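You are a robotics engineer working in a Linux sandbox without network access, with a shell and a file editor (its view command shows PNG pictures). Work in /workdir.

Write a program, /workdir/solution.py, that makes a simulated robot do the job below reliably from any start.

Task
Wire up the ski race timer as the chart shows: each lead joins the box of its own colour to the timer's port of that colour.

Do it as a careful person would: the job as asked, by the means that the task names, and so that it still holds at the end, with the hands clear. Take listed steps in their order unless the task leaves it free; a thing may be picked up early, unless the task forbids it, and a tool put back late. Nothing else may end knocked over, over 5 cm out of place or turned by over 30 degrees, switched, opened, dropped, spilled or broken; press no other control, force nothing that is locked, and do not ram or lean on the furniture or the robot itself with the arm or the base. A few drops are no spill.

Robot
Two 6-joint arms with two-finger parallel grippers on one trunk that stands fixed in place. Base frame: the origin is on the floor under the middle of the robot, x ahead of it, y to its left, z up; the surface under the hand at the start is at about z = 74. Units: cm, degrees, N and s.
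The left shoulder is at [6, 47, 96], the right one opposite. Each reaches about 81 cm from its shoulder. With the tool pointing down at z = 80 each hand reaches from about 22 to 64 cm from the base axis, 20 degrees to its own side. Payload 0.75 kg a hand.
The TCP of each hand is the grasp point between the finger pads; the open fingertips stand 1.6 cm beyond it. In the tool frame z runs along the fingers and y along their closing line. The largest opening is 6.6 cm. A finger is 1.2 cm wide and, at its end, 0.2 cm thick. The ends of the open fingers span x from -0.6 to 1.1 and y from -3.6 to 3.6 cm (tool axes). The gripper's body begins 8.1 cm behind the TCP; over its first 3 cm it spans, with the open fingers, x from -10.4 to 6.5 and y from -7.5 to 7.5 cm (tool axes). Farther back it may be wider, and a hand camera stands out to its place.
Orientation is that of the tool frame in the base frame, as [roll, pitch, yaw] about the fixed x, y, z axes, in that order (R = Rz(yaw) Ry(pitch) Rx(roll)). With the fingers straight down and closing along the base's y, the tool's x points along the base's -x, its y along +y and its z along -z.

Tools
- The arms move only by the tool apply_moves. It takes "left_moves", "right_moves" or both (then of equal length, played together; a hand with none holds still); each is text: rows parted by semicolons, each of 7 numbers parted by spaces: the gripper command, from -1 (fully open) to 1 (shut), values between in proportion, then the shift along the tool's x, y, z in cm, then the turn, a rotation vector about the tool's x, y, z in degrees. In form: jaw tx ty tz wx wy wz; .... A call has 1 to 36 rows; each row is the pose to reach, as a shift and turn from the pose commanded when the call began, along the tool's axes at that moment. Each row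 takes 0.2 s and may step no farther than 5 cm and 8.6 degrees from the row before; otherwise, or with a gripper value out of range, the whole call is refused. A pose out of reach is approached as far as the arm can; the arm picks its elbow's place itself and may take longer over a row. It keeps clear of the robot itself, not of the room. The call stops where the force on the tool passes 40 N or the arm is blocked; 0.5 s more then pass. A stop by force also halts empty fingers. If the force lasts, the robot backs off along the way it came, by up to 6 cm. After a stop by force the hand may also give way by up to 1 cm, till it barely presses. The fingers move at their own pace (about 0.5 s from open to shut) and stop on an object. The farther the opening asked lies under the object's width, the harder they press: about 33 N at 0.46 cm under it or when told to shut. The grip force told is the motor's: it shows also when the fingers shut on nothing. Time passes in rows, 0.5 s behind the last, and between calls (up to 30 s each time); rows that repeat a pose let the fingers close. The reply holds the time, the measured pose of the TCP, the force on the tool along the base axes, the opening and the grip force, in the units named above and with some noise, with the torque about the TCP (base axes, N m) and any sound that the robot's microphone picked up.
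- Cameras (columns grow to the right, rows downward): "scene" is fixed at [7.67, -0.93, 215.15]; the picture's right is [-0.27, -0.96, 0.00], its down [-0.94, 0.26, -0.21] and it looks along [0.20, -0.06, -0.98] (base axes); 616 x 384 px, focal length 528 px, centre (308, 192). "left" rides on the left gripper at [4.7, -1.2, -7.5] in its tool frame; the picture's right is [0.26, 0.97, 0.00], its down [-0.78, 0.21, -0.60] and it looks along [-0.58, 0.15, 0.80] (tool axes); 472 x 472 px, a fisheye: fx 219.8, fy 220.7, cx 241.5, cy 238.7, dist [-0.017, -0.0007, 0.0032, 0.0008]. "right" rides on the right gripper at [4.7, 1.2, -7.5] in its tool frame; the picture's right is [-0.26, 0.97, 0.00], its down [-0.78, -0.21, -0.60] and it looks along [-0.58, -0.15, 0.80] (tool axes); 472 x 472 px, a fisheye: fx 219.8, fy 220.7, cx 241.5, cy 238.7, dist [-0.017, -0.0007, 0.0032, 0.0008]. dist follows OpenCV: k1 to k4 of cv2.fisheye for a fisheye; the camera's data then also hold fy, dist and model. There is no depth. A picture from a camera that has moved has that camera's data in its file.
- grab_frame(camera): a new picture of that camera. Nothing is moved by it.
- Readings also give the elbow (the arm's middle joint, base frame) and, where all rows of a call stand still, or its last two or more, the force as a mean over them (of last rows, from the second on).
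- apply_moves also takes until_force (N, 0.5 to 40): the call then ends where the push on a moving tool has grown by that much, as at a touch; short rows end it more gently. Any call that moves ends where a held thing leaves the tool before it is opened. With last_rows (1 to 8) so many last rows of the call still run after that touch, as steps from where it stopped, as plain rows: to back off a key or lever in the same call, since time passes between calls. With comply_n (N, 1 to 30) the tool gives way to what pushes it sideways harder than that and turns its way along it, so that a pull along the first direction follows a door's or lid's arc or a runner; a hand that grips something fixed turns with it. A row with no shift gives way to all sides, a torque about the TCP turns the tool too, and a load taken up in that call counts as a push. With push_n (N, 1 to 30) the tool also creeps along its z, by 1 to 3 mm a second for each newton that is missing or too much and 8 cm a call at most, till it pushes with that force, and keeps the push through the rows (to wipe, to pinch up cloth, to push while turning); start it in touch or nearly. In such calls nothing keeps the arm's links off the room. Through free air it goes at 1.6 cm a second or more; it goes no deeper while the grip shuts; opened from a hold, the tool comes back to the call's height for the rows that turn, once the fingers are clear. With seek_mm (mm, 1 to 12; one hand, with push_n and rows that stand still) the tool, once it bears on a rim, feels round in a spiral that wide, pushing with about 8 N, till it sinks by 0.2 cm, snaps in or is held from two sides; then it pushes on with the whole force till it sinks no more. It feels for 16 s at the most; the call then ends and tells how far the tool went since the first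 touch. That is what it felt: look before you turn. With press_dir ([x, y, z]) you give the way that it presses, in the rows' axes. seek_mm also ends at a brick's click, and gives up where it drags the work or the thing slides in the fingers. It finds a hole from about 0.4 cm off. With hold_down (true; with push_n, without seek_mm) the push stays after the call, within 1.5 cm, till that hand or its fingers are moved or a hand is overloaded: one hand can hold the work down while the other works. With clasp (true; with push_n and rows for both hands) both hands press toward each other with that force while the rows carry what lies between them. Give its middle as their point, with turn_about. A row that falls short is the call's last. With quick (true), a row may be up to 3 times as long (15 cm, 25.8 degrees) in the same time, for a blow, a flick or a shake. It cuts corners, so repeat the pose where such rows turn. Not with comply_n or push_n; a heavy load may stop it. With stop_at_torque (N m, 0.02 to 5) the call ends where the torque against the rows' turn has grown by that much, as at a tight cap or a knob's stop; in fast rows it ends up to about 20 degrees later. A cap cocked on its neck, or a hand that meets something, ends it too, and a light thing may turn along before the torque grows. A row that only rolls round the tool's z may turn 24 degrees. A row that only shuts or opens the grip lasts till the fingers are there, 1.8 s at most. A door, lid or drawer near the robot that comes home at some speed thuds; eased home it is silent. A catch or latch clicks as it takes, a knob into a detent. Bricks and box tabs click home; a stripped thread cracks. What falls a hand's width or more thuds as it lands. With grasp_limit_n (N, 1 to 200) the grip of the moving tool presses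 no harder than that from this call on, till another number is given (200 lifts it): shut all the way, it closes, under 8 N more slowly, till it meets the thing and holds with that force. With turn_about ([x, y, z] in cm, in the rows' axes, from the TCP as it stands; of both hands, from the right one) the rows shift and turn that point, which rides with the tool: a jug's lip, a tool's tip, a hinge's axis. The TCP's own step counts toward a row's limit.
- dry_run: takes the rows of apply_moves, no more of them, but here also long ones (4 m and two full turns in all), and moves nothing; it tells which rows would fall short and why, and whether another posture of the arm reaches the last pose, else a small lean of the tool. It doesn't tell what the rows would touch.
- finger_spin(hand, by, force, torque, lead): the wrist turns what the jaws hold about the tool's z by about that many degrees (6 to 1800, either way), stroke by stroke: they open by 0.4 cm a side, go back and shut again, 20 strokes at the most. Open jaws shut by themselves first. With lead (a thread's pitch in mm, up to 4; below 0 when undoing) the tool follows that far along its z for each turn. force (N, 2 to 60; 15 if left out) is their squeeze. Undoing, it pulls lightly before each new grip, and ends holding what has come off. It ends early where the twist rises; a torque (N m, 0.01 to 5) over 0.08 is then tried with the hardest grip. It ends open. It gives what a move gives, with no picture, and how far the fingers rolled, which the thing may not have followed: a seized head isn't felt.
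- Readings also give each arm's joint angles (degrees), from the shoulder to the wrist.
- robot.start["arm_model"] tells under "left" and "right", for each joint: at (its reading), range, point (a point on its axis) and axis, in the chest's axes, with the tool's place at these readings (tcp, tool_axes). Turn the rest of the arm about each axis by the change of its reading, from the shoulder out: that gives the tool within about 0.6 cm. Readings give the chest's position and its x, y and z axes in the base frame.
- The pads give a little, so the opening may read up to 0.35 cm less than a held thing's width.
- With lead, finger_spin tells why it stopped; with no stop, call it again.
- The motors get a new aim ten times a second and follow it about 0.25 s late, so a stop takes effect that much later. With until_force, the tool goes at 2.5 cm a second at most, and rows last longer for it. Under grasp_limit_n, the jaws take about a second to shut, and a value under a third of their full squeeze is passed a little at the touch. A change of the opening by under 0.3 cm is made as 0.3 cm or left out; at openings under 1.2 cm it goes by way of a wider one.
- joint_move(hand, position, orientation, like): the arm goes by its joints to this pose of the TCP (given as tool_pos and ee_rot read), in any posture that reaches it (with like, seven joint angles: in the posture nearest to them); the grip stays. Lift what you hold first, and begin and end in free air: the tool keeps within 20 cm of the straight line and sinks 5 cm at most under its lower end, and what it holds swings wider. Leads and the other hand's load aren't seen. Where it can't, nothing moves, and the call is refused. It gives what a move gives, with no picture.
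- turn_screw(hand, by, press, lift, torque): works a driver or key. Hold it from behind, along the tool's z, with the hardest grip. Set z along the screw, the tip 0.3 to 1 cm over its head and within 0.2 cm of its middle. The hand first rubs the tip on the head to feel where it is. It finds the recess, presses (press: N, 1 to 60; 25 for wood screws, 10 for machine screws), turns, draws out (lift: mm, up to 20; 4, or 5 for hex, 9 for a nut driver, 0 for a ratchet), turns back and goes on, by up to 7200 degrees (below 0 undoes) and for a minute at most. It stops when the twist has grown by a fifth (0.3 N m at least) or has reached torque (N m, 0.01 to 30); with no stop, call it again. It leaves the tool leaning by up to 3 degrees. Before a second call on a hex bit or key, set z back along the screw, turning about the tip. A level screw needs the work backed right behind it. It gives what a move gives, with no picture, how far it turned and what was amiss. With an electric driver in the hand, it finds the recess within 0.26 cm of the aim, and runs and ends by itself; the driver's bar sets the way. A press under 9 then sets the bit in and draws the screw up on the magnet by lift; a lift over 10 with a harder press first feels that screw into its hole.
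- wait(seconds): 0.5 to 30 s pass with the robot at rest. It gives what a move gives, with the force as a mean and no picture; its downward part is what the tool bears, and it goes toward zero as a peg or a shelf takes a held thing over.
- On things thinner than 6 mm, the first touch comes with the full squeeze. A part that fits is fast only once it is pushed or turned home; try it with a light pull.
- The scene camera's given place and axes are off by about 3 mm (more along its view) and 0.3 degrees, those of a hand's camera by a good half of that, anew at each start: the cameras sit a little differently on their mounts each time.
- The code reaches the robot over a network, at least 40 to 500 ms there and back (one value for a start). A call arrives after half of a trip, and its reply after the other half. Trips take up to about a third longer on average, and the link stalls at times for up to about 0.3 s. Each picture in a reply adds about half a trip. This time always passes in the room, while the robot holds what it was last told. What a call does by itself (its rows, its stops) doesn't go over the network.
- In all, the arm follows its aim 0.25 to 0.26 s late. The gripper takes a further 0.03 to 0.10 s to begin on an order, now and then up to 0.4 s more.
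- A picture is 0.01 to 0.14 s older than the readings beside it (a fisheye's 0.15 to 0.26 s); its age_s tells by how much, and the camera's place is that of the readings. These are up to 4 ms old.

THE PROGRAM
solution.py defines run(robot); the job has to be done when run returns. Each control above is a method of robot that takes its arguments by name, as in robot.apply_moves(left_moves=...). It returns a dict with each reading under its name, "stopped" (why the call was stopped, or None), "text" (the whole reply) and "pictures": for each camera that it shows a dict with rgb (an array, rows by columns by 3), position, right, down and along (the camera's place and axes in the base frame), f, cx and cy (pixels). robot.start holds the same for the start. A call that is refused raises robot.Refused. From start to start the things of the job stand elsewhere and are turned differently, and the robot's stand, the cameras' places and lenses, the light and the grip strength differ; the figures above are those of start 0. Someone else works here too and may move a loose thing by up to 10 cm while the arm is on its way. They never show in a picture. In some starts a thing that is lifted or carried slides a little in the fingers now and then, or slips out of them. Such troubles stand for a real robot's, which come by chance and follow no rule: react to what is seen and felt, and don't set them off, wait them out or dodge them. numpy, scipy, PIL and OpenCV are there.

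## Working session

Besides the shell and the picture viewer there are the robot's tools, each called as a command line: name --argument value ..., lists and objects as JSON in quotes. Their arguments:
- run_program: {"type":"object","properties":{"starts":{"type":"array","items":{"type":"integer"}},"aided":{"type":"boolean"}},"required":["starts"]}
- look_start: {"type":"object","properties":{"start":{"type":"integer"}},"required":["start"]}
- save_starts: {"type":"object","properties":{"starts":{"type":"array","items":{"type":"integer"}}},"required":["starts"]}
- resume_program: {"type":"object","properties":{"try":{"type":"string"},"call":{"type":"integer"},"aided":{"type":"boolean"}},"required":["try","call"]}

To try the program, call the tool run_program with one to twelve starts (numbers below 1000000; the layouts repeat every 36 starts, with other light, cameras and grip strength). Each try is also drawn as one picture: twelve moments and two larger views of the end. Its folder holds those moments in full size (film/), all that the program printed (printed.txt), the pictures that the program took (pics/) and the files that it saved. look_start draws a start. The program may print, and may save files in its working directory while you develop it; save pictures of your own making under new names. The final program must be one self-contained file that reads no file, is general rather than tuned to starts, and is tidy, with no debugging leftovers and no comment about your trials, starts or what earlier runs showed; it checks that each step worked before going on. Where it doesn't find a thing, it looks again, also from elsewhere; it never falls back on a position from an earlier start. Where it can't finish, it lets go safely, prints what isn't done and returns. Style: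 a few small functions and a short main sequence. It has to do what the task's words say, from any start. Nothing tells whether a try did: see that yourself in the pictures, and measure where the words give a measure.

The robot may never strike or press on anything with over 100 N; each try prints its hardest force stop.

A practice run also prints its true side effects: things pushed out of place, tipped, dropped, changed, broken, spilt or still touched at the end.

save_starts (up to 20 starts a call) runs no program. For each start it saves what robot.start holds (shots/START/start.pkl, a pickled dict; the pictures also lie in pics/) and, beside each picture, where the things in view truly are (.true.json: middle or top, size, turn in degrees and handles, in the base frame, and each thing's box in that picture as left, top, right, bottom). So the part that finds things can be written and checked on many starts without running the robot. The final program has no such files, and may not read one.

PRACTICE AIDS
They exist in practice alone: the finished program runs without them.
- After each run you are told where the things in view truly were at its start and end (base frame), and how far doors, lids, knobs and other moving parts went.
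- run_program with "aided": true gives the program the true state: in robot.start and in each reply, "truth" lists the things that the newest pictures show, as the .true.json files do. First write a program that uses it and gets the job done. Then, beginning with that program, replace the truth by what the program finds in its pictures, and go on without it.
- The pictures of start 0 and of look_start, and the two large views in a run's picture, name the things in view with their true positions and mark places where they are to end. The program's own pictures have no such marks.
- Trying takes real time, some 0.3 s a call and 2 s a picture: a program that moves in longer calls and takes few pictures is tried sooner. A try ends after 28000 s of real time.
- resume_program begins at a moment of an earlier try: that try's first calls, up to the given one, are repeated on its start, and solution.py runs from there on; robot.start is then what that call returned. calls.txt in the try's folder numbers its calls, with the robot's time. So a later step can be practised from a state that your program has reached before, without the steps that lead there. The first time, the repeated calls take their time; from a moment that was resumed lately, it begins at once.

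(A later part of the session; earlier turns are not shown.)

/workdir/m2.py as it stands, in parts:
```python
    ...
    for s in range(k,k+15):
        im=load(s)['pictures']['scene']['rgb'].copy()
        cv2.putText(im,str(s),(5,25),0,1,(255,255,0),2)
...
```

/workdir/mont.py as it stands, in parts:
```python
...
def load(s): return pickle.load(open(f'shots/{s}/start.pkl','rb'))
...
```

View /workdir/v/a.png

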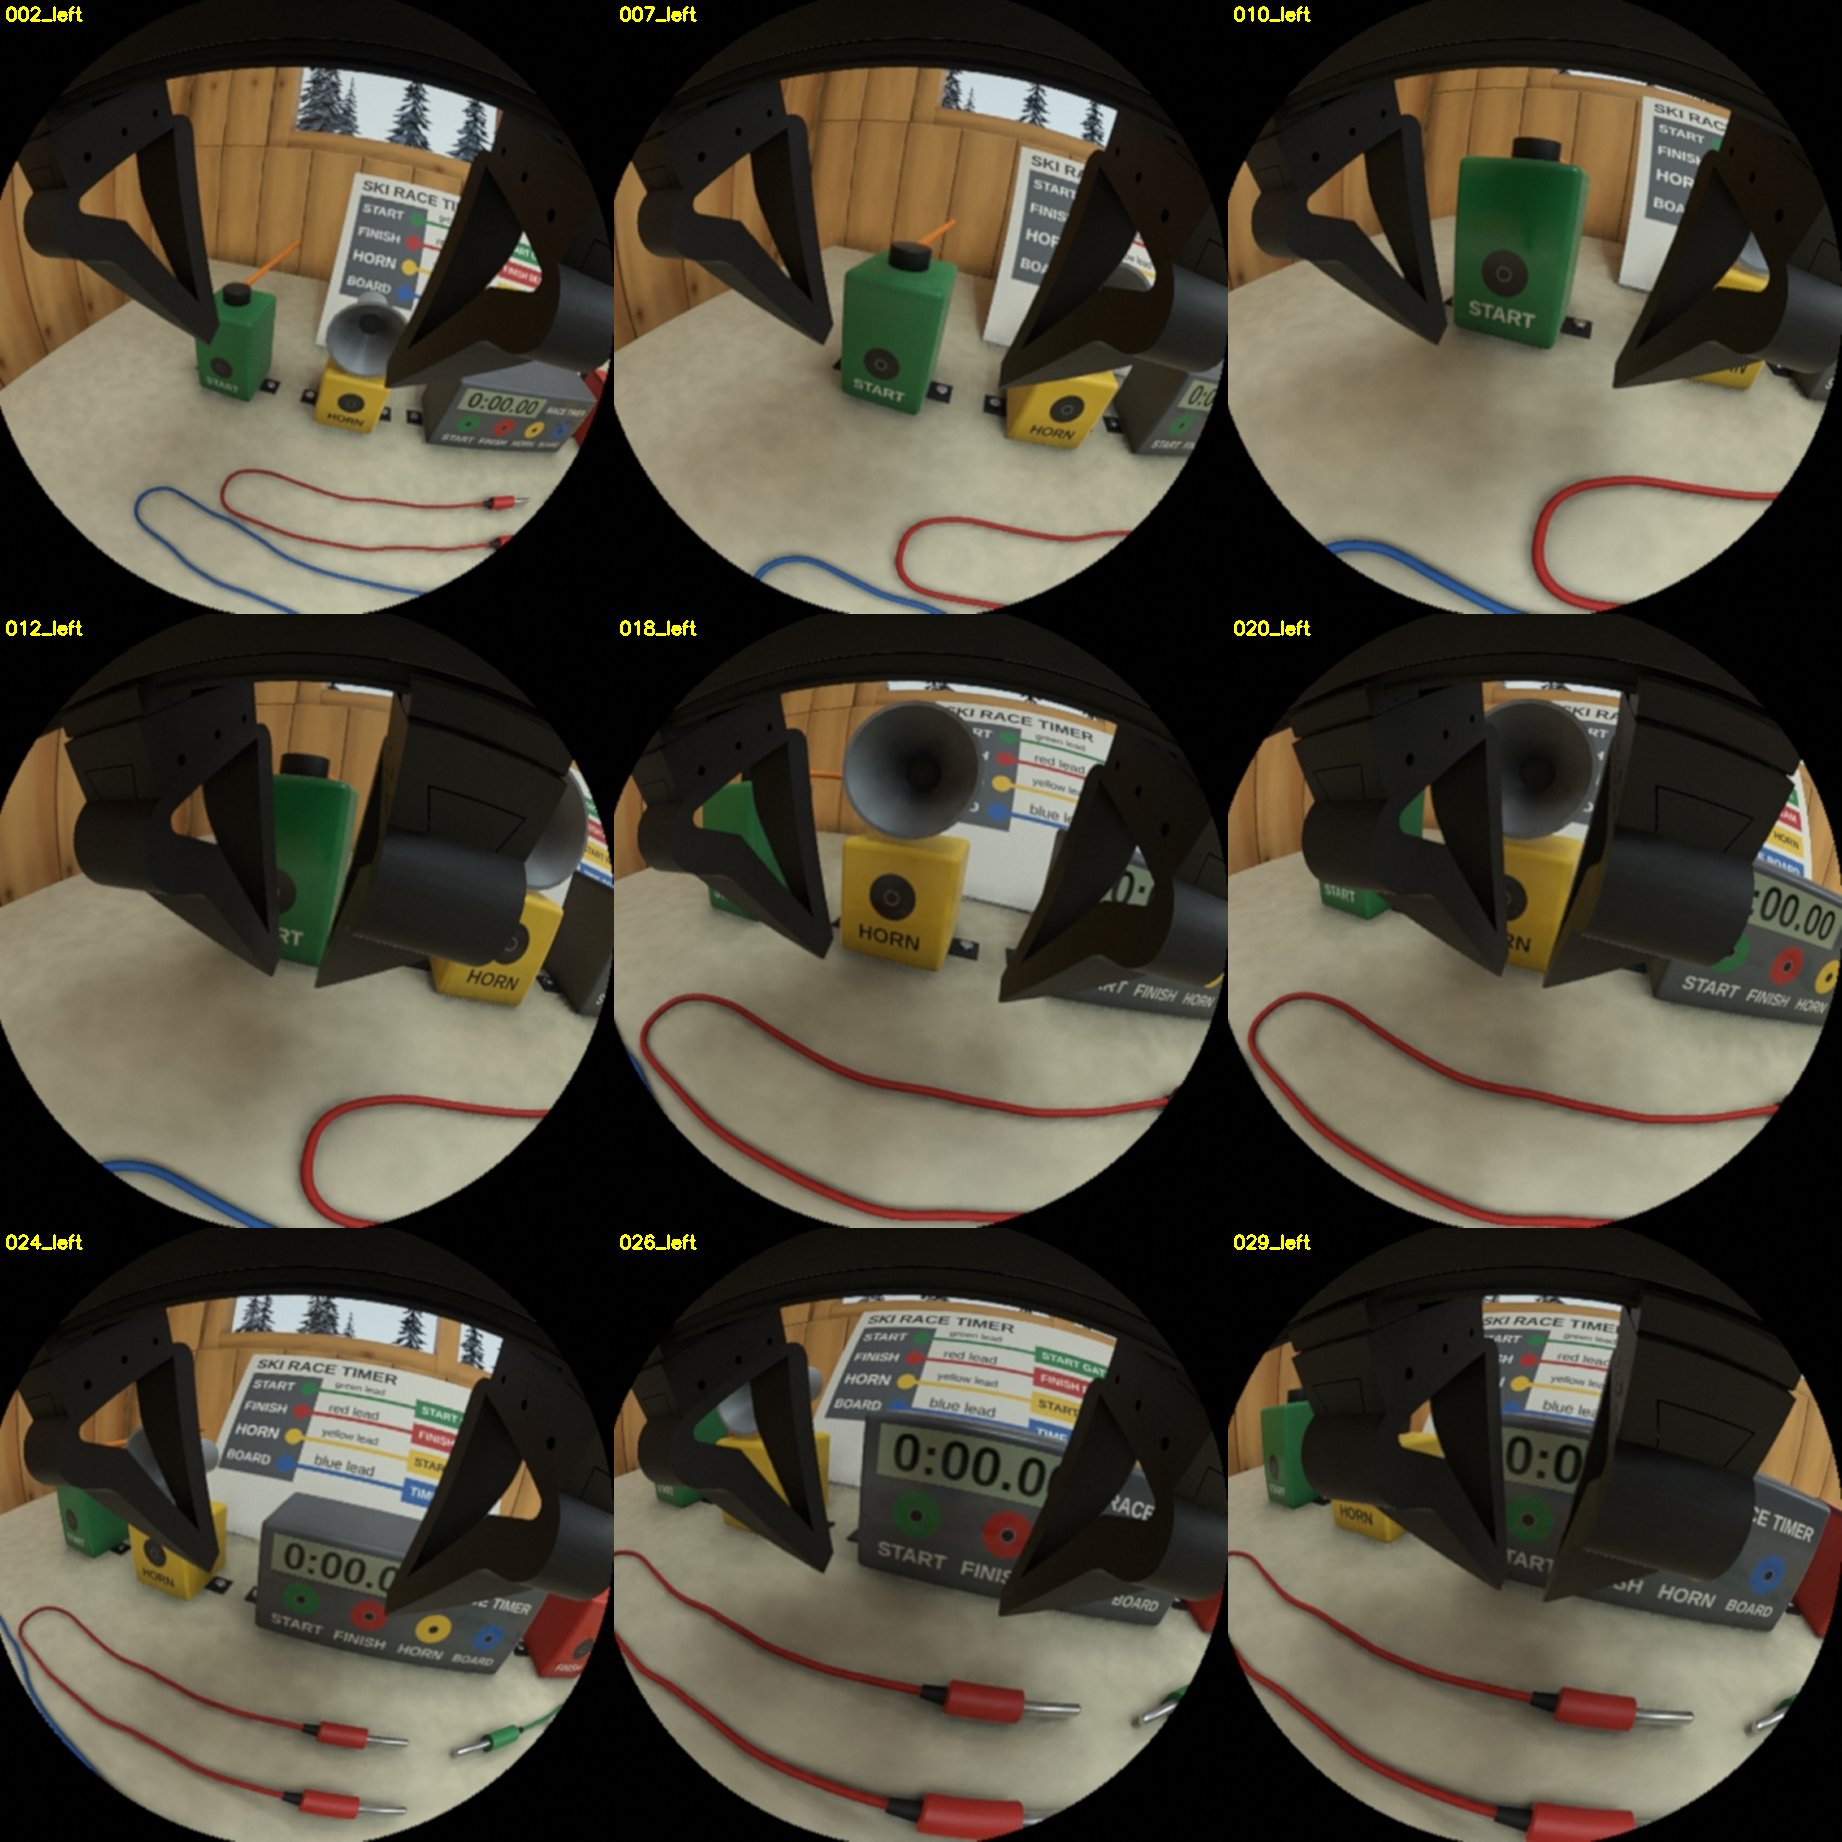

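View /workdir/v/b.png

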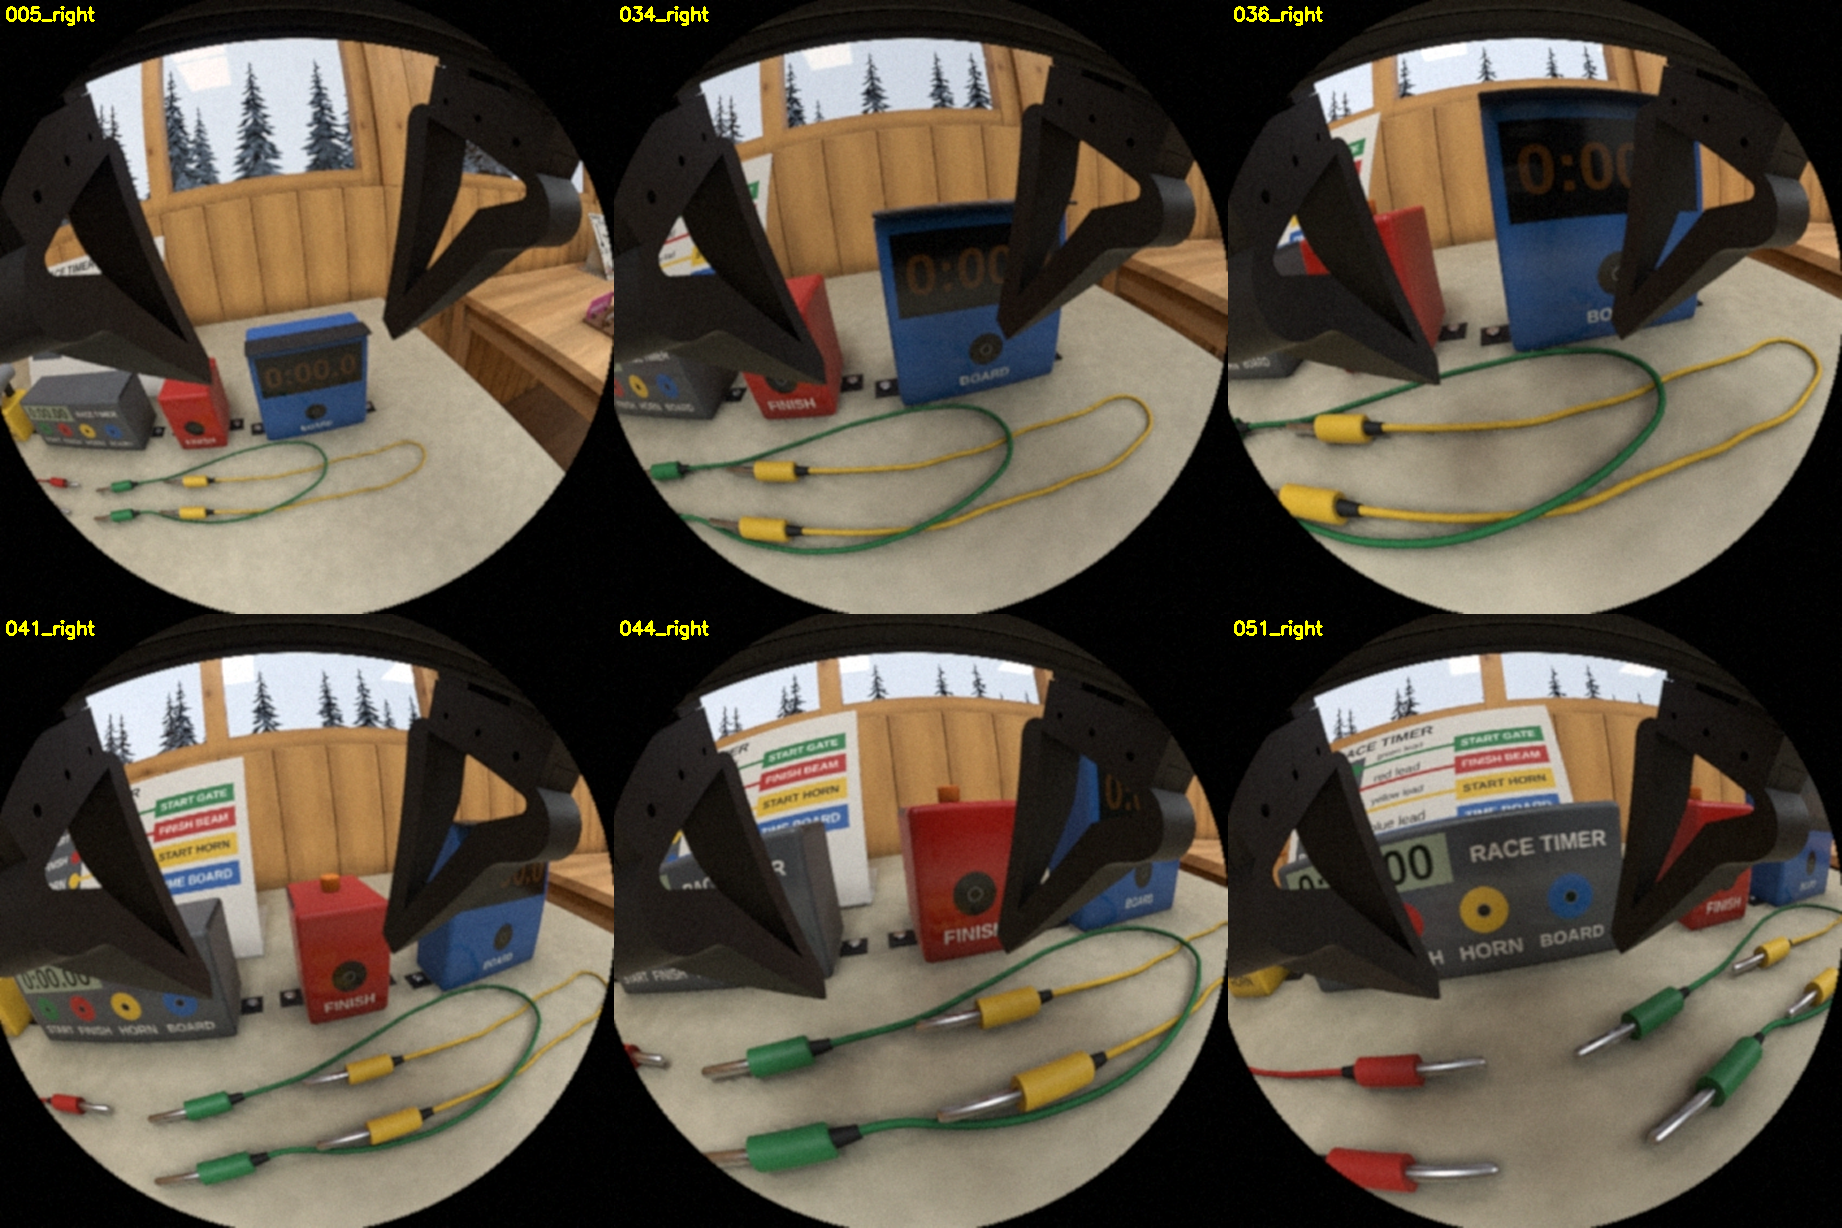

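```bash
cd /workdir; cat > solution.py <<'E'
import numpy as np, pickle, time
from scipy.spatial.transform import Rotation as Rot

def pose(r,h):
    return np.array(r[h+'_tool_pos']), Rot.from_euler('xyz', r[h+'_ee_rot'], degrees=True).as_matrix()
def ori(yaw,pitch,roll=0):
    return Rot.from_euler('ZXY',[yaw,roll,-pitch],degrees=True).as_matrix()@np.diag([-1.,1,-1])
LOG=[]
def run(robot):
    st={'r':robot.start}
    cmd={h:pose(robot.start,h) for h in ('left','right')}
    def go(h,p,R,jaw=-1,hold=2,**kw):
        p0,R0=cmd[h]
        d=R0.T@(np.array(p)-p0); w=Rot.from_matrix(R0.T@R).as_rotvec(degrees=True)
        n=int(max(np.linalg.norm(d)/4,np.linalg.norm(w)/8))+1
        rows=[np.r_[jaw,d*k/n,w*k/n] for k in list(range(1,n+1))+[n]*hold]
        r=robot.apply_moves(**{h+'_moves':';'.join(' '.join(f'{v:.3f}' for v in row) for row in rows)},**kw)
        cmd[h]=(np.array(p,float),R)
        st['r']=r
        p1,R1=pose(r,h)
        print('go',h,np.round(p,1),'err',np.round(p1-p,2),np.round(Rot.from_matrix(R1@R.T).as_rotvec(degrees=True),1),r['stopped'],r[h+'_contact_force'])
        return r
    def snap(c):
        r=robot.grab_frame(camera=c)
        LOG.append((c,st['r'],r))
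        return r
    rng=np.random.default_rng(1)
    for h,s,o in (('left',1,'right'),('right',-1,'left')):
        go(o,[30,-s*40,105],ori(0,10))
        k=0
        while k<34:
            p=np.array([rng.uniform(28,42),s*rng.uniform(-3,34),rng.uniform(82,98)])
            yaw=-s*rng.uniform(-25,30) if k<22 else -s*rng.uniform(30,100)
            R=ori(yaw,rng.uniform(10,45),rng.uniform(-15,15))
            w=p-20*R[:,2]
            if np.linalg.norm(w-[6,s*47,96])>59 or np.hypot(*(w-[6,s*47,96])[:2])<25: continue
            if (k>=22 and (p[2]<88 or p[0]>38 or abs(p[1])<8)) or (p[0]<32 and p[2]<90): continue
            go(h,p,R); snap(h); k+=1
        p=np.array([40,s*10,83]);R=ori(0,30)
        for d in ([3,0,0],[-3,0,0],[0,3,0],[0,-3,0],[0,0,3],[0,0,-3]):
            go(h,p+d,R); go(h,p,R); snap(h)
    go('right',[30,-40,105],ori(0,10))
    snap('scene')
    pickle.dump((robot.start,LOG),open('log.pkl','wb'))
E
```

```text
(no output)
```

run_program --starts '[2,5]' --aided true

```text
start 2: the program ran to its end; ended at 237 s after 176 calls; force stops 0; side effects: none; picture: runs/005_start2/film.png
truly, at the start (base frame, cm): green lead middle [42.6, -25.6, 74.4]; green jack plug middle [37.0, -10.2, 74.7], turned 16.0 degrees; green jack plug middle [41.6, -8.8, 74.7], turned 17.0 degrees; red lead middle [38.2, 18.3, 74.3]; red jack plug middle [36.2, 1.4, 74.7], turned -178.0 degrees; red jack plug middle [41.0, 1.6, 74.7], turned 2.0 degrees; yellow lead middle [40.9, -36.5, 74.3]; yellow jack plug middle [38.2, -19.7, 74.7], turned -179.0 degrees; yellow jack plug middle [43.0, -19.6, 74.7], turned -179.0 degrees; blue lead middle [31.2, 24.3, 74.3]; blue jack plug middle [25.9, 8.2, 74.7], turned -11.0 degrees; blue jack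 plug middle [30.6, 7.3, 74.7], turned -11.0 degrees
truly, at the end (base frame, cm): green lead middle [42.6, -25.6, 74.4]; green jack plug middle [37.0, -10.2, 74.7], turned 16.0 degrees; green jack plug middle [41.6, -8.8, 74.7], turned 17.0 degrees; red lead middle [38.2, 18.3, 74.3]; red jack plug middle [36.2, 1.4, 74.7], turned -178.0 degrees; red jack plug middle [41.0, 1.6, 74.7], turned 2.0 degrees; yellow lead middle [40.9, -36.5, 74.3]; yellow jack plug middle [38.2, -19.7, 74.7], turned -179.0 degrees; yellow jack plug middle [43.0, -19.6, 74.7], turned -179.0 degrees; blue lead middle [31.2, 24.3, 74.3]; blue jack plug middle [30.6, 7.3, 74.7], turned -11.0 degrees
.7 0.1] None [5.5, 5.0, 0.2]
go right [ 36.8 -27.3  96.9] err [ 0.23  0.04 -0.51] [-0.3  0.8 -0.4] None [4.8, 5.2, -0.2]
go right [31.4 -7.9 97.3] err [ 0.12 -0.31  0.21] [ 0.5 -0.5 -0.2] None [-4.3, -8.6, -2.7]
go right [34.  -7.3 92.4] err [0.23 0.09 0.83] [ 1.1 -0.4 -0.7] None [0.6, 1.3, 3.4]
go right [ 31.2 -25.6  93.3] err [-0.26  0.16 -0.06] [ 0.5  0.5 -0.2] None [-4.7, -2.2, -3.7]
go right [32.7 -8.8 94.7] err [ 0.07 -0.35  0.23] [ 0.1  0.1 -0.3] None [-3.1, -5.9, -0.4]
go right [ 34.5 -22.5  95.8] err [ 0.2   0.11 -0.19] [0.1 0.7 0.1] None [5.7, 4.1, -1.1]
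go right [ 35.6 -20.1  91.3] err [ 0.12 -0.07  0.52] [ 0.6 -0.3 -0. ] None [-1.0, -1.6, 2.0]
go right [28.1 -9.1 96.9] err [-0.11 -0.17  0.28] [ 0.3 -0.3 -0.5] None [-4.1, -6.5, -2.7]
go right [ 28.1 -15.9  93.6] err [-0.14  0.21 -0.29] [-0.3  0.6  0.2] None [4.7, 4.2, -1.2]
go right [ 32.2 -14.3  92. ] err [-0.14 -0.13  0.29] [ 0.7 -0.5 -0.3] None [-5.2, -5.3, -1.6]
go right [36.8 -9.9 95. ] err [-0.12 -0.28  0.25] [0.1 0.1 0. ] None [-4.6, -6.6, -1.6]
go right [ 33.1 -16.1  94.4] err [ 0.09  0.23 -0.47] [-0.1  0.6 -0.1] None [4.8, 5.9, -1.3]
go right [ 31.3 -20.6  90.4] err [0.14 0.11 0.1 ] [ 0.8 -0.1 -0.3] None [0.9, 0.5, 0.4]
go right [ 37.9 -17.2  89.4] err [-0.38  0.    0.21] [0.2 0.4 0.1] None [-5.2, -3.1, 1.0]
go right [ 34.5 -26.6  92.5] err [ 0.15  0.   -0.24] [ 0.1  0.3 -0.1] None [5.7, 4.8, -1.9]
go right [ 43 -10  83] err [ 0.07 -0.05  0.48] [-0.1 -0.1 -0.1] None [-4.4, -7.5, 1.7]
go right [ 40 -10  83] err [ 0.   -0.39 -1.19] [-1.5  0.9 -0.3] None [5.2, 8.7, -3.3]
go right [ 37 -10  83] err [ 0.06 -0.26 -1.1 ] [-1.1  0.7 -0.3] None [4.4, 8.5, -3.5]
go right [ 40 -10  83] err [-0.13  0.01  0.45] [ 0.2 -0.1 -0.1] None [-5.2, -6.5, 2.5]
go right [40 -7 83] err [ 0.11 -0.18  0.49] [ 0.3 -0.1 -0.4] None [-4.7, -8.7, 0.7]
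go right [ 40 -10  83] err [-0.06  0.04 -1.11] [-1.1  0.9 -0. ] None [5.3, 8.6, -3.2]
go right [ 40 -13  83] err [-0.14  0.04 -1.09] [-1.   0.9  0. ] None [4.1, 7.6, -3.5]
go right [ 40 -10  83] err [ 0.03 -0.08  0.4 ] [ 0.4 -0.1 -0.3] None [-4.6, -7.5, 1.1]
go right [ 40 -10  86] err [-0.33 -0.55 -1.67] [-1.5  1.2 -0.3] None [0.9, -2.2, -5.1]
go right [ 40 -10  83] err [0.19 0.21 0.57] [ 0.5 -0.2 -0.2] None [0.2, 0.4, 1.9]
go right [ 40 -10  80] err [0.35 0.41 0.76] [ 0.8 -0.4 -0.3] None [1.5, 2.3, 2.9]
go right [ 40 -10  83] err [-0.1  -0.2  -1.28] [-1.   0.8 -0.3] None [3.7, 4.8, -4.6]
go right [ 30 -40 105] err [-0.15  0.04 -0.62] [0.3 1.3 0.1] None [1.0, 0.8, -4.5]

start 5: the program ran to its end; ended at 227 s after 176 calls; force stops 0; side effects: none; picture: runs/005_start5/film.png
truly, at the start (base frame, cm): green lead middle [37.8, -19.3, 74.3]; green jack plug middle [37.6, -2.0, 74.7], turned -17.0 degrees; green jack plug middle [42.3, -3.4, 74.7], turned -17.0 degrees; red lead middle [37.5, 31.0, 74.3]; red jack plug middle [39.5, 14.1, 74.7], turned -165.0 degrees; red jack plug middle [44.1, 15.4, 74.7], turned 15.0 degrees; yellow lead middle [27.3, -32.1, 74.3]; yellow jack plug middle [28.0, -15.1, 74.7], turned 170.0 degrees; yellow jack plug middle [32.7, -15.9, 74.7], turned 170.0 degrees; blue lead middle [21.2, 15.3, 72.3]; blue jack plug middle [24.7, -0.9, 74.7], turned -155.0 degrees; blue jack plug middle [29.0, 1.1, 74.7], turned -154.0 degrees
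truly, at the end (base frame, cm): green lead middle [37.8, -19.3, 74.3]; green jack plug middle [37.6, -2.0, 74.7], turned -17.0 degrees; green jack plug middle [42.3, -3.4, 74.7], turned -17.0 degrees; red lead middle [37.5, 31.0, 74.3]; red jack plug middle [39.5, 14.1, 74.7], turned -165.0 degrees; red jack plug middle [44.1, 15.4, 74.7], turned 15.0 degrees; yellow lead middle [27.3, -32.1, 74.3]; yellow jack plug middle [28.0, -15.1, 74.7], turned 170.0 degrees; yellow jack plug middle [32.7, -15.9, 74.7], turned 170.0 degrees; blue lead middle [21.2, 15.3, 72.3]; blue jack plug middle [24.7, -0.9, 74.7], turned -155.0 degrees; blue jack plug middle [29.0, 1.1, 74.7], turned -154.0 degrees
. ] None [5.4, 3.8, 0.3]
go right [ 36.8 -27.3  96.9] err [ 0.14  0.01 -0.33] [-0.2  0.7 -0.3] None [5.1, 5.1, -0.1]
go right [31.4 -7.9 97.3] err [-0.08 -0.16  0.29] [ 0.2 -0.3 -0.3] None [-3.3, -7.9, -2.9]
go right [34.  -7.3 92.4] err [0.1  0.1  0.76] [ 0.9 -0.4 -0.3] None [0.3, 1.8, 2.4]
go right [ 31.2 -25.6  93.3] err [-0.33 -0.04 -0.13] [ 0.3  0.4 -0.3] None [-3.7, -1.9, -2.6]
go right [32.7 -8.8 94.7] err [-0.07 -0.47  0.28] [-0.1 -0.  -0.2] None [-3.0, -6.3, 0.8]
go right [ 34.5 -22.5  95.8] err [ 0.06  0.15 -0.18] [ 0.2  0.5 -0. ] None [7.1, 5.0, -0.5]
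go right [ 35.6 -20.1  91.3] err [-0.08 -0.07  0.55] [ 0.4 -0.3 -0.1] None [-1.3, -2.2, 2.4]
go right [28.1 -9.1 96.9] err [ 0.07 -0.28  0.3 ] [ 0.2 -0.3 -0.6] None [-4.7, -6.0, -1.1]
go right [ 28.1 -15.9  93.6] err [-0.03  0.11 -0.36] [-0.5  0.9  0.4] None [6.1, 4.8, -1.4]
go right [ 32.2 -14.3  92. ] err [-0.08 -0.16  0.35] [ 0.5 -0.2 -0.1] None [-5.6, -5.3, -2.1]
go right [36.8 -9.9 95. ] err [-0.07 -0.18  0.36] [ 0.3 -0.  -0.1] None [-4.1, -4.4, 0.4]
go right [ 33.1 -16.1  94.4] err [ 0.08  0.19 -0.39] [0.  0.4 0. ] None [5.1, 6.0, -1.8]
go right [ 31.3 -20.6  90.4] err [0.17 0.12 0.21] [ 0.3 -0.2  0. ] None [0.7, -1.8, -0.5]
go right [ 37.9 -17.2  89.4] err [-0.42  0.01  0.25] [0.1 0.1 0.2] None [-5.1, -3.6, 1.9]
go right [ 34.5 -26.6  92.5] err [ 0.16  0.13 -0.24] [ 0.2  0.2 -0.1] None [7.2, 3.7, -1.6]
go right [ 43 -10  83] err [ 0.12 -0.05  0.38] [ 0.3 -0.  -0.1] None [-4.7, -7.9, 0.2]
go right [ 40 -10  83] err [ 0.1  -0.16 -1.08] [-1.   0.7 -0.2] None [4.8, 7.2, -3.5]
go right [ 37 -10  83] err [ 0.12 -0.03 -0.99] [-0.8  0.6 -0.1] None [4.1, 6.3, -4.0]
go right [ 40 -10  83] err [-0.06  0.04  0.45] [ 0.3 -0.2 -0.1] None [-4.1, -6.6, 2.7]
go right [40 -7 83] err [ 0.07 -0.03  0.3 ] [ 0.4 -0.2 -0.3] None [-4.5, -6.6, 0.9]
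go right [ 40 -10  83] err [-0.16  0.   -1.19] [-1.2  0.8  0. ] None [5.3, 7.4, -2.5]
go right [ 40 -13  83] err [-0.22  0.05 -0.97] [-1.   0.7  0. ] None [5.1, 7.6, -2.8]
go right [ 40 -10  83] err [0.08 0.   0.53] [ 0.4 -0.2 -0.2] None [-4.5, -6.7, 0.4]
go right [ 40 -10  86] err [-0.15 -0.39 -1.44] [-1.4  1.  -0.2] None [-0.4, -1.4, -5.4]
go right [ 40 -10  83] err [0.27 0.27 0.89] [ 0.7 -0.4 -0.4] None [1.8, 1.7, 3.0]
go right [ 40 -10  80] err [0.27 0.32 0.93] [ 0.7 -0.5 -0.4] None [0.9, 2.3, 3.9]
go right [ 40 -10  83] err [-0.17 -0.28 -1.35] [-1.2  0.8 -0.2] None [1.2, 2.1, -4.1]
go right [ 30 -40 105] err [-0.15  0.05 -0.55] [ 0.4  0.7 -0. ] None [0.8, 1.6, -4.3]
```

```bash
cd /workdir; cat > geo.py <<'E'
import numpy as np, cv2
from scipy.spatial.transform import Rotation as Rot
def rays(pic,uv):
    uv=np.asarray(uv,float).reshape(-1,2)
    if 'dist' in pic:
        x=(uv[:,0]-pic['cx'])/pic['f']; y=(uv[:,1]-pic['cy'])/pic['fy']
        td=np.hypot(x,y)+1e-12; t=td.copy(); k=pic['dist']
        for _ in range(8): t=td/(1+k[0]*t**2+k[1]*t**4+k[2]*t**6+k[3]*t**8)
        return np.c_[x/td*np.sin(t),y/td*np.sin(t),np.cos(t)]
    d=np.c_[(uv[:,0]-pic['cx'])/pic['f'],(uv[:,1]-pic['cy'])/pic['f'],np.ones(len(uv))]
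    return d/np.linalg.norm(d,axis=1)[:,None]
def proj(pic,P):
    if 'dist' in pic:
        r=np.hypot(P[...,0],P[...,1])+1e-12; t=np.arctan2(r,P[...,2]); k=pic['dist']
        td=t*(1+k[0]*t**2+k[1]*t**4+k[2]*t**6+k[3]*t**8)
        return np.stack([pic['cx']+pic['f']*td*P[...,0]/r,pic['cy']+pic['fy']*td*P[...,1]/r],-1)
    return np.stack([pic['cx']+pic['f']*P[...,0]/P[...,2],pic['cy']+pic['f']*P[...,1]/P[...,2]],-1)
def campose(pic):
    return np.array(pic['position'],float),Rot.from_matrix(np.c_[pic['right'],pic['down'],pic['along']]).as_matrix()
def toolpose(r,h):
    return np.array(r[h+'_tool_pos']), Rot.from_euler('xyz', r[h+'_ee_rot'], degrees=True).as_matrix()
E
cat > sfm.py <<'E'
import sys,pickle,numpy as np,cv2,time
from geo import *
import scipy.sparse as sp, scipy.sparse.linalg as spl
run=sys.argv[1]
start,LOG=pickle.load(open(run+'/log.pkl','rb'))
LOG=[l for l in LOG if l[0]!='scene']
pics=[l[2]['pictures'][l[0]] for l in LOG]
mask={}
for h in ('left','right'):
    st=np.array([cv2.GaussianBlur(p['rgb'],(0,0),1.5).max(2) for p,l in zip(pics,LOG) if l[0]==h]).astype(float)
    m=(np.percentile(st,90,axis=0)>95).astype(np.uint8)
    mask[h]=cv2.erode(m,np.ones((9,9)))
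sift=cv2.SIFT_create(1500,contrastThreshold=0.015)
F=[]
for p,l in zip(pics,LOG):
    g=cv2.cvtColor(p['rgb'],cv2.COLOR_RGB2GRAY)
    k,d=sift.detectAndCompute(g,mask[l[0]])
    d=np.sqrt(d/d.sum(1,keepdims=True))
    uv=np.array([a.pt for a in k])-0.25
    F.append((uv,d,rays(p,uv)))
print('feat',np.mean([len(f[0]) for f in F]))
C=[campose(p) for p in pics]
n=len(pics)
M={}
for i in range(n):
    for j in range(i+1,n):
        s=F[i][1]@F[j][1].T
        a=s.argmax(1); b=s.argmax(0)
        top=np.sort(s,1)[:,-2:]
        d1=np.sqrt(np.maximum(2-2*top[:,1],0)); d2=np.sqrt(np.maximum(2-2*top[:,0],0))
        ok=(b[a]==np.arange(len(a)))&(d1<0.75*d2)
        ii=np.nonzero(ok)[0]; jj=a[ii]
        if len(ii)<20: continue
        ri,rj=F[i][2][ii],F[j][2][jj]
        E,inl=cv2.findEssentialMat(ri[:,:2]/ri[:,2:],rj[:,:2]/rj[:,2:],np.eye(3),cv2.RANSAC,0.99,0.005)
        if inl is None or inl.sum()<18: continue
        inl=inl.ravel()>0
        M[i,j]=(ii[inl],jj[inl])
print('pairs',len(M))
par={}
def find(a):
    while par.setdefault(a,a)!=a:
        par[a]=par[par[a]]; a=par[a]
    return a
mem={}
for (i,j),(ii,jj) in sorted(M.items(),key=lambda kv:-len(kv[1][0])):
    for a,b in zip(ii,jj):
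        A,B=find((i,a)),find((j,b))
        if A==B: continue
        ma,mb=mem.setdefault(A,{A[0]}),mem.setdefault(B,{B[0]})
        if ma&mb: continue
        par[A]=B; mem[B]=ma|mb
tr={}
for k in list(par): tr.setdefault(find(k),[]).append(k)
tr=[t for t in tr.values() if len(t)>=4]
X=[];ob=[]
for t in tr:
    A=np.zeros((3,3));b=np.zeros(3);ds=[]
    for i,a in t:
        d=C[i][1]@F[i][2][a]; P=np.eye(3)-np.outer(d,d); A+=P; b+=P@C[i][0]; ds.append(d)
    if np.linalg.eigvalsh(A)[0]<0.004*len(t): continue
    x=np.linalg.solve(A,b)
    if min(d@(x-C[i][0])/np.linalg.norm(x-C[i][0]) for d,(i,a) in zip(ds,t))<0.96: continue
    for i,a in t: ob.append((i,len(X),*F[i][2][a]))
    X.append(x)
X=np.array(X);ob=np.array(ob);ci=ob[:,0].astype(int);pi=ob[:,1].astype(int);ry=ob[:,2:]
print('tracks',len(X),'obs',len(ob))
P0=np.array([c[0] for c in C]);R0=np.array([c[1] for c in C]);P=P0.copy();R=R0.copy()
def skew(v):
    S=np.zeros(v.shape[:-1]+(3,3));S[...,0,1]=-v[...,2];S[...,0,2]=v[...,1];S[...,1,0]=v[...,2];S[...,1,2]=-v[...,0];S[...,2,0]=-v[...,1];S[...,2,1]=v[...,0];return S
for it,c in enumerate([20,20,10,10,5,5,3,3,2,2,1,1,1,1,.7,.7,.7,.7,.7,.7]):
    d=X[pi]-P[ci];L=np.linalg.norm(d,axis=1);u=d/L[:,None]
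    w=np.einsum('nij,nj->ni',R[ci],ry)
    r=(u-w)*220;e=np.linalg.norm(r,axis=1);W=1/np.sqrt(1+(e/c)**2)/0.5
    JX=(np.eye(3)-u[:,:,None]*u[:,None,:])/L[:,None,None]*220
    J=np.concatenate([-JX,skew(w)*220,JX],2)*W[:,None,None]
    cols=np.concatenate([ci[:,None]*6+np.arange(6),6*n+pi[:,None]*3+np.arange(3)],1)
    Js=sp.csr_matrix((J.ravel(),(np.repeat(np.arange(3*len(ci)),9),np.repeat(cols,3,0).ravel())),shape=(3*len(ci),6*n+3*len(X)))
    pw=np.r_[np.tile([1/1.5**2]*3+[1/0.1**2]*3,n),np.full(3*len(X),1e-4)]
    pr=np.r_[np.c_[P-P0,Rot.from_matrix(R@R0.transpose(0,2,1)).as_rotvec()].ravel(),np.zeros(3*len(X))]
    H=(Js.T@Js+sp.diags(pw)).tocsr(); g=-(Js.T@(r*W[:,None]).ravel())-pw*pr
    A=H[:6*n,:6*n].toarray();B=H[:6*n,6*n:];D=H[6*n:,6*n:].tobsr((3,3));Di=sp.bsr_matrix((np.linalg.inv(D.data),D.indices,D.indptr)).tocsr()
    S=A-(B@Di@B.T).toarray();dc=np.linalg.solve(S,g[:6*n]-B@(Di@g[6*n:]));dx=Di@(g[6*n:]-B.T@dc)
    dc=dc.reshape(-1,6);P+=dc[:,:3];R=Rot.from_rotvec(dc[:,3:]).as_matrix()@R;X+=dx.reshape(-1,3)
print('med err',np.median(e),(e<1.5).mean())
cnt=np.bincount(ci[e<1.5],minlength=n)
pickle.dump((P,R,X,cnt,ci[e<1.5],pi[e<1.5]),open(run+'/sfm.pkl','wb'))
for i in range(n):
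    l=LOG[i];p,Rt=toolpose(l[1],l[0]);dR=R[i]@R0[i].T
    pt=P[i]+dR@(p-P0[i])
    print(i,l[0],cnt[i],'tcp err',np.round(pt-p,2),'rot(world)',np.round(Rot.from_matrix(dR).as_rotvec(degrees=True),1),'rot(tool)',np.round(Rt.T@Rot.from_matrix(dR).as_rotvec(degrees=True),1))
E
time python3 sfm.py runs/005_start2
```

```text
feat 966.95
pairs 1825
tracks 1920 obs 20835
med err 0.36353874984234497 0.8761699064074874
0 left 161 tcp err [ 0.32 -0.2  -0.09] rot(world) [-0.6  2.3  0.8] rot(tool) [ 1.1  1.7 -1.4]
1 left 211 tcp err [ 0.28  0.11 -0.1 ] rot(world) [-0.   1.4  1.3] rot(tool) [-1.2  1.3 -0.7]
2 left 84 tcp err [ 0.3   0.08 -0.06] rot(world) [0. 2. 1.] rot(tool) [-0.3  2.  -1.1]
3 left 264 tcp err [0.28 0.16 0.12] rot(world) [0.2 1.6 1. ] rot(tool) [-0.7  1.7 -0.3]
4 left 66 tcp err [ 0.31 -0.14 -0.02] rot(world) [0.1 1.8 1.1] rot(tool) [-0.5  2.  -0.5]
5 left 381 tcp err [ 0.33  0.23 -0.04] rot(world) [0.1 1.6 1.1] rot(tool) [-0.1  1.8 -0.9]
6 left 344 tcp err [ 0.31  0.14 -0.03] rot(world) [0.1 1.7 1.1] rot(tool) [-0.4  1.9 -0.7]
7 left 223 tcp err [ 0.43  0.1  -0.05] rot(world) [0.1 1.8 1.2] rot(tool) [ 0.3  1.9 -1. ]
8 left 359 tcp err [ 0.56  0.33 -0.09] rot(world) [0.1 1.6 1.3] rot(tool) [-0.5  1.5 -1.3]
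9 left 438 tcp err [ 0.52  0.32 -0.05] rot(world) [0.1 1.6 1.3] rot(tool) [-0.7  1.4 -1.3]
10 left 311 tcp err [ 0.37 -0.02 -0.05] rot(world) [0.1 2.1 0.8] rot(tool) [ 0.6  1.9 -1.1]
11 left 186 tcp err [ 0.21  0.01 -0.05] rot(world) [0.  1.5 1.2] rot(tool) [-1.   1.6 -0.4]
12 left 74 tcp err [ 0.51  0.18 -0.26] rot(world) [-0.2  1.4  1.6] rot(tool) [-1.1  1.2 -1.3]
13 left 345 tcp err [ 0.2   0.08 -0.02] rot(world) [0.1 2.  0.6] rot(tool) [-0.9  1.8 -0.5]
14 left 276 tcp err [0.16 0.03 0.01] rot(world) [0.2 1.9 0.9] rot(tool) [-1.2  1.6 -0.5]
15 left 209 tcp err [ 0.38  0.13 -0.21] rot(world) [-0.2  1.9  1.1] rot(tool) [-0.6  1.7 -1.2]
16 left 244 tcp err [ 0.14 -0.08  0.01] rot(world) [0.1 1.8 0.8] rot(tool) [-0.9  1.8 -0.3]
17 left 373 tcp err [ 0.31  0.16 -0.05] rot(world) [0.  1.5 1.3] rot(tool) [-0.8  1.6 -1. ]
18 left 153 tcp err [ 0.38  0.16 -0.21] rot(world) [-0.3  1.9  1.1] rot(tool) [-0.4  1.8 -1.1]
19 left 238 tcp err [ 0.41  0.15 -0.26] rot(world) [-0.3  1.7  1.2] rot(tool) [ 0.2  1.8 -1.2]
20 left 135 tcp err [ 0.3   0.05 -0.1 ] rot(world) [0.1 2.1 1. ] rot(tool) [-0.5  1.9 -1.3]
21 left 173 tcp err [ 0.38  0.   -0.17] rot(world) [-0.4  2.3  0.8] rot(tool) [ 0.4  1.9 -1.5]
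22 left 278 tcp err [ 0.38  0.08 -0.19] rot(world) [-0.1  2.   1.1] rot(tool) [ 1.1  1.4 -1.4]
23 left 190 tcp err [ 0.38 -0.06 -0.05] rot(world) [-0.2  2.3  0.5] rot(tool) [ 1.8  0.9 -1.4]
24 left 264 tcp err [ 0.45  0.16 -0.08] rot(world) [0.  2.  0.9] rot(tool) [ 1.2  1.5 -1.1]
25 left 187 tcp err [0.41 0.2  0.  ] rot(world) [0.2 1.8 0.9] rot(tool) [ 1.3  1.3 -1. ]
26 left 34 tcp err [ 0.28 -0.31  0.23] rot(world) [-0.7  2.3  0.2] rot(tool) [ 1.9 -1.  -1. ]
27 left 249 tcp err [ 0.37  0.02 -0.09] rot(world) [-0.1  2.5  0.2] rot(tool) [ 1.2  1.7 -1.4]
28 left 86 tcp err [ 0.26 -0.17  0.09] rot(world) [-0.2  2.4  0.3] rot(tool) [ 2.2  0.2 -1.2]
29 left 290 tcp err [0.37 0.13 0.  ] rot(world) [0.2 2.2 0.7] rot(tool) [ 1.   1.7 -1.2]
30 left 141 tcp err [ 0.58 -0.43  0.18] rot(world) [-1.5  2.  -0.1] rot(tool) [ 1.9 -0.7 -1.4]
31 left 238 tcp err [ 0.39 -0.03 -0.23] rot(world) [-0.5  2.2  0.7] rot(tool) [ 1.5  1.2 -1.4]
32 left 83 tcp err [ 0.37 -0.31  0.3 ] rot(world) [-0.8  2.1 -0. ] rot(tool) [ 1.7 -1.  -1.2]
33 left 204 tcp err [ 0.46  0.13 -0.14] rot(world) [0.1 2.2 0.7] rot(tool) [ 1.   1.4 -1.5]
34 left 247 tcp err [ 0.36  0.16 -0.1 ] rot(world) [0.  1.4 1.3] rot(tool) [-0.7  1.4 -1.1]
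35 left 280 tcp err [ 0.36  0.16 -0.11] rot(world) [0.  1.4 1.3] rot(tool) [-0.7  1.4 -1.1]
36 left 300 tcp err [ 0.36  0.16 -0.09] rot(world) [0.  1.4 1.3] rot(tool) [-0.7  1.4 -1.1]
37 left 237 tcp err [ 0.37  0.13 -0.09] rot(world) [0.  1.3 1.4] rot(tool) [-0.7  1.4 -1.1]
38 left 288 tcp err [ 0.37  0.17 -0.11] rot(world) [0.  1.4 1.3] rot(tool) [-0.7  1.4 -1.1]
39 left 265 tcp err [ 0.36  0.12 -0.1 ] rot(world) [0.  1.3 1.3] rot(tool) [-0.7  1.4 -1.1]
40 right 166 tcp err [-0.58  0.36  0.02] rot(world) [-1.5 -1.9  3.9] rot(tool) [-0.5 -1.1 -4.4]
41 right 242 tcp err [-0.35  0.83  0.25] rot(world) [-0.6 -1.4  3.9] rot(tool) [-1.5 -1.4 -3.6]
42 right 151 tcp err [-0.59  0.86  0.12] rot(world) [-1.  -0.5  4.4] rot(tool) [-1.6 -1.2 -4.1]
43 right 174 tcp err [-0.37 -0.37 -0.36] rot(world) [-2.  -2.1  2.8] rot(tool) [ 2.2 -0.4 -3.3]
44 right 120 tcp err [-0.53  0.27  0.09] rot(world) [-2.2 -1.9  3.6] rot(tool) [-0.1 -1.2 -4.4]
45 right 151 tcp err [-0.56  0.91  0.12] rot(world) [-1.4 -0.6  4.1] rot(tool) [-2.  -0.5 -3.9]
46 right 441 tcp err [-0.21  0.54  0.26] rot(world) [-0.7 -1.8  3.3] rot(tool) [-0.7 -2.1 -3. ]
47 right 245 tcp err [-0.22  0.39  0.19] rot(world) [-1.1 -1.6  3.5] rot(tool) [-0.7 -2.  -3.4]
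48 right 197 tcp err [-0.76 -0.07 -0.31] rot(world) [-3.  -2.2  2.8] rot(tool) [ 1.3 -0.  -4.5]
49 right 250 tcp err [-0.1   0.29  0.21] rot(world) [-1.1 -1.8  2.7] rot(tool) [-0.2 -2.3 -2.5]
50 right 260 tcp err [-0.14  0.3   0.07] rot(world) [-0.9 -1.8  3.2] rot(tool) [-0.6 -2.2 -3. ]
51 right 364 tcp err [-0.13  0.44  0.23] rot(world) [-0.2 -2.1  2.8] rot(tool) [ 0.3 -2.2 -2.7]
52 right 420 tcp err [-0.36  0.64  0.36] rot(world) [-0.6 -2.1  3.4] rot(tool) [-1.5 -1.4 -3.4]
53 right 101 tcp err [-0.28  0.16  0.15] rot(world) [-1.9 -1.3  3.5] rot(tool) [ 0.4 -1.9 -3.7]
54 right 173 tcp err [0.01 0.27 0.02] rot(world) [-0.4 -1.7  3.2] rot(tool) [-0.2 -2.2 -2.9]
55 right 335 tcp err [-0.47  0.68  0.21] rot(world) [-0.9 -1.7  3.7] rot(tool) [-1.5 -1.2 -3.8]
56 right 197 tcp err [-0.58  0.8   0.24] rot(world) [-0.9 -1.5  4. ] rot(tool) [-1.4 -0.9 -4.1]
57 right 301 tcp err [-0.14  0.34  0.06] rot(world) [-0.6 -2.1  3.2] rot(tool) [-0.4 -2.  -3.3]
58 right 81 tcp err [-0.21 -0.04 -0.01] rot(world) [-1.6 -1.5  3.3] rot(tool) [ 0.5 -2.3 -3.3]
59 right 150 tcp err [-0.35  0.53  0.29] rot(world) [-1.7 -1.4  3.6] rot(tool) [-1.4 -1.3 -3.8]
60 right 321 tcp err [-0.1   0.43  0.25] rot(world) [-0.6 -2.2  3. ] rot(tool) [-0.8 -1.9 -3.2]
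61 right 322 tcp err [-0.64  0.81  0.32] rot(world) [-0.9 -1.9  3.8] rot(tool) [-1.  -1.6 -3.9]
62 right 85 tcp err [-0.54 -0.38 -0.41] rot(world) [-1.2 -2.1  3. ] rot(tool) [ 1.3  1.7 -3.2]
63 right 219 tcp err [-0.65  0.49  0.26] rot(world) [-0.7 -2.7  3.4] rot(tool) [ 0.1 -1.4 -4.2]
64 right 229 tcp err [-0.59 -0.2  -0.32] rot(world) [-2.  -2.8  2.7] rot(tool) [ 1.3  0.6 -4.1]
65 right 314 tcp err [-0.57  0.25  0.04] rot(world) [-1.5 -2.6  3.3] rot(tool) [ 0.4 -0.8 -4.4]
66 right 117 tcp err [-0.32 -0.05 -0.17] rot(world) [-0.3 -2.8  2.5] rot(tool) [ 1.5  0.5 -3.4]
67 right 80 tcp err [-0.65 -0.18 -0.39] rot(world) [-1.  -2.8  2.7] rot(tool) [ 1.   1.2 -3.7]
68 right 136 tcp err [-0.42 -0.01 -0.16] rot(world) [-0.7 -2.5  3.1] rot(tool) [ 1.5  0.3 -3.7]
69 right 303 tcp err [-0.41  0.2  -0.02] rot(world) [-1.1 -3.   2.8] rot(tool) [ 1.1 -1.1 -3.9]
70 right 205 tcp err [-0.71 -0.09 -0.36] rot(world) [-1.7 -3.   2.5] rot(tool) [ 0.7  1.1 -4. ]
71 right 174 tcp err [-0.44  0.15  0.02] rot(world) [-0.9 -2.2  3.6] rot(tool) [ 1.1 -0.3 -4.1]
72 right 169 tcp err [-0.64  0.19 -0.02] rot(world) [-1.4 -2.6  3.4] rot(tool) [ 0.6 -0.4 -4.4]
73 right 221 tcp err [-0.44  0.43  0.15] rot(world) [-1.4 -1.8  3.8] rot(tool) [ 0.3 -1.4 -4.2]
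74 right 256 tcp err [-0.51  0.72  0.04] rot(world) [-0.9 -1.3  4.1] rot(tool) [-1.2 -1.4 -4. ]
75 right 315 tcp err [-0.52  0.71  0.09] rot(world) [-1.  -1.3  4.1] rot(tool) [-1.2 -1.3 -4. ]
76 right 276 tcp err [-0.51  0.74  0.03] rot(world) [-1.  -1.3  4. ] rot(tool) [-1.1 -1.4 -4. ]
77 right 319 tcp err [-0.54  0.73  0.09] rot(world) [-1.  -1.3  4. ] rot(tool) [-1.1 -1.3 -4. ]
78 right 307 tcp err [-0.52  0.7   0.05] rot(world) [-1.  -1.4  4.1] rot(tool) [-1.2 -1.3 -4. ]
79 right 259 tcp err [-0.52  0.75  0.04] rot(world) [-0.9 -1.3  4.1] rot(tool) [-1.2 -1.4 -4. ]
real	1m4.186s
user	1m59.734s
sys	0m1.270s
```

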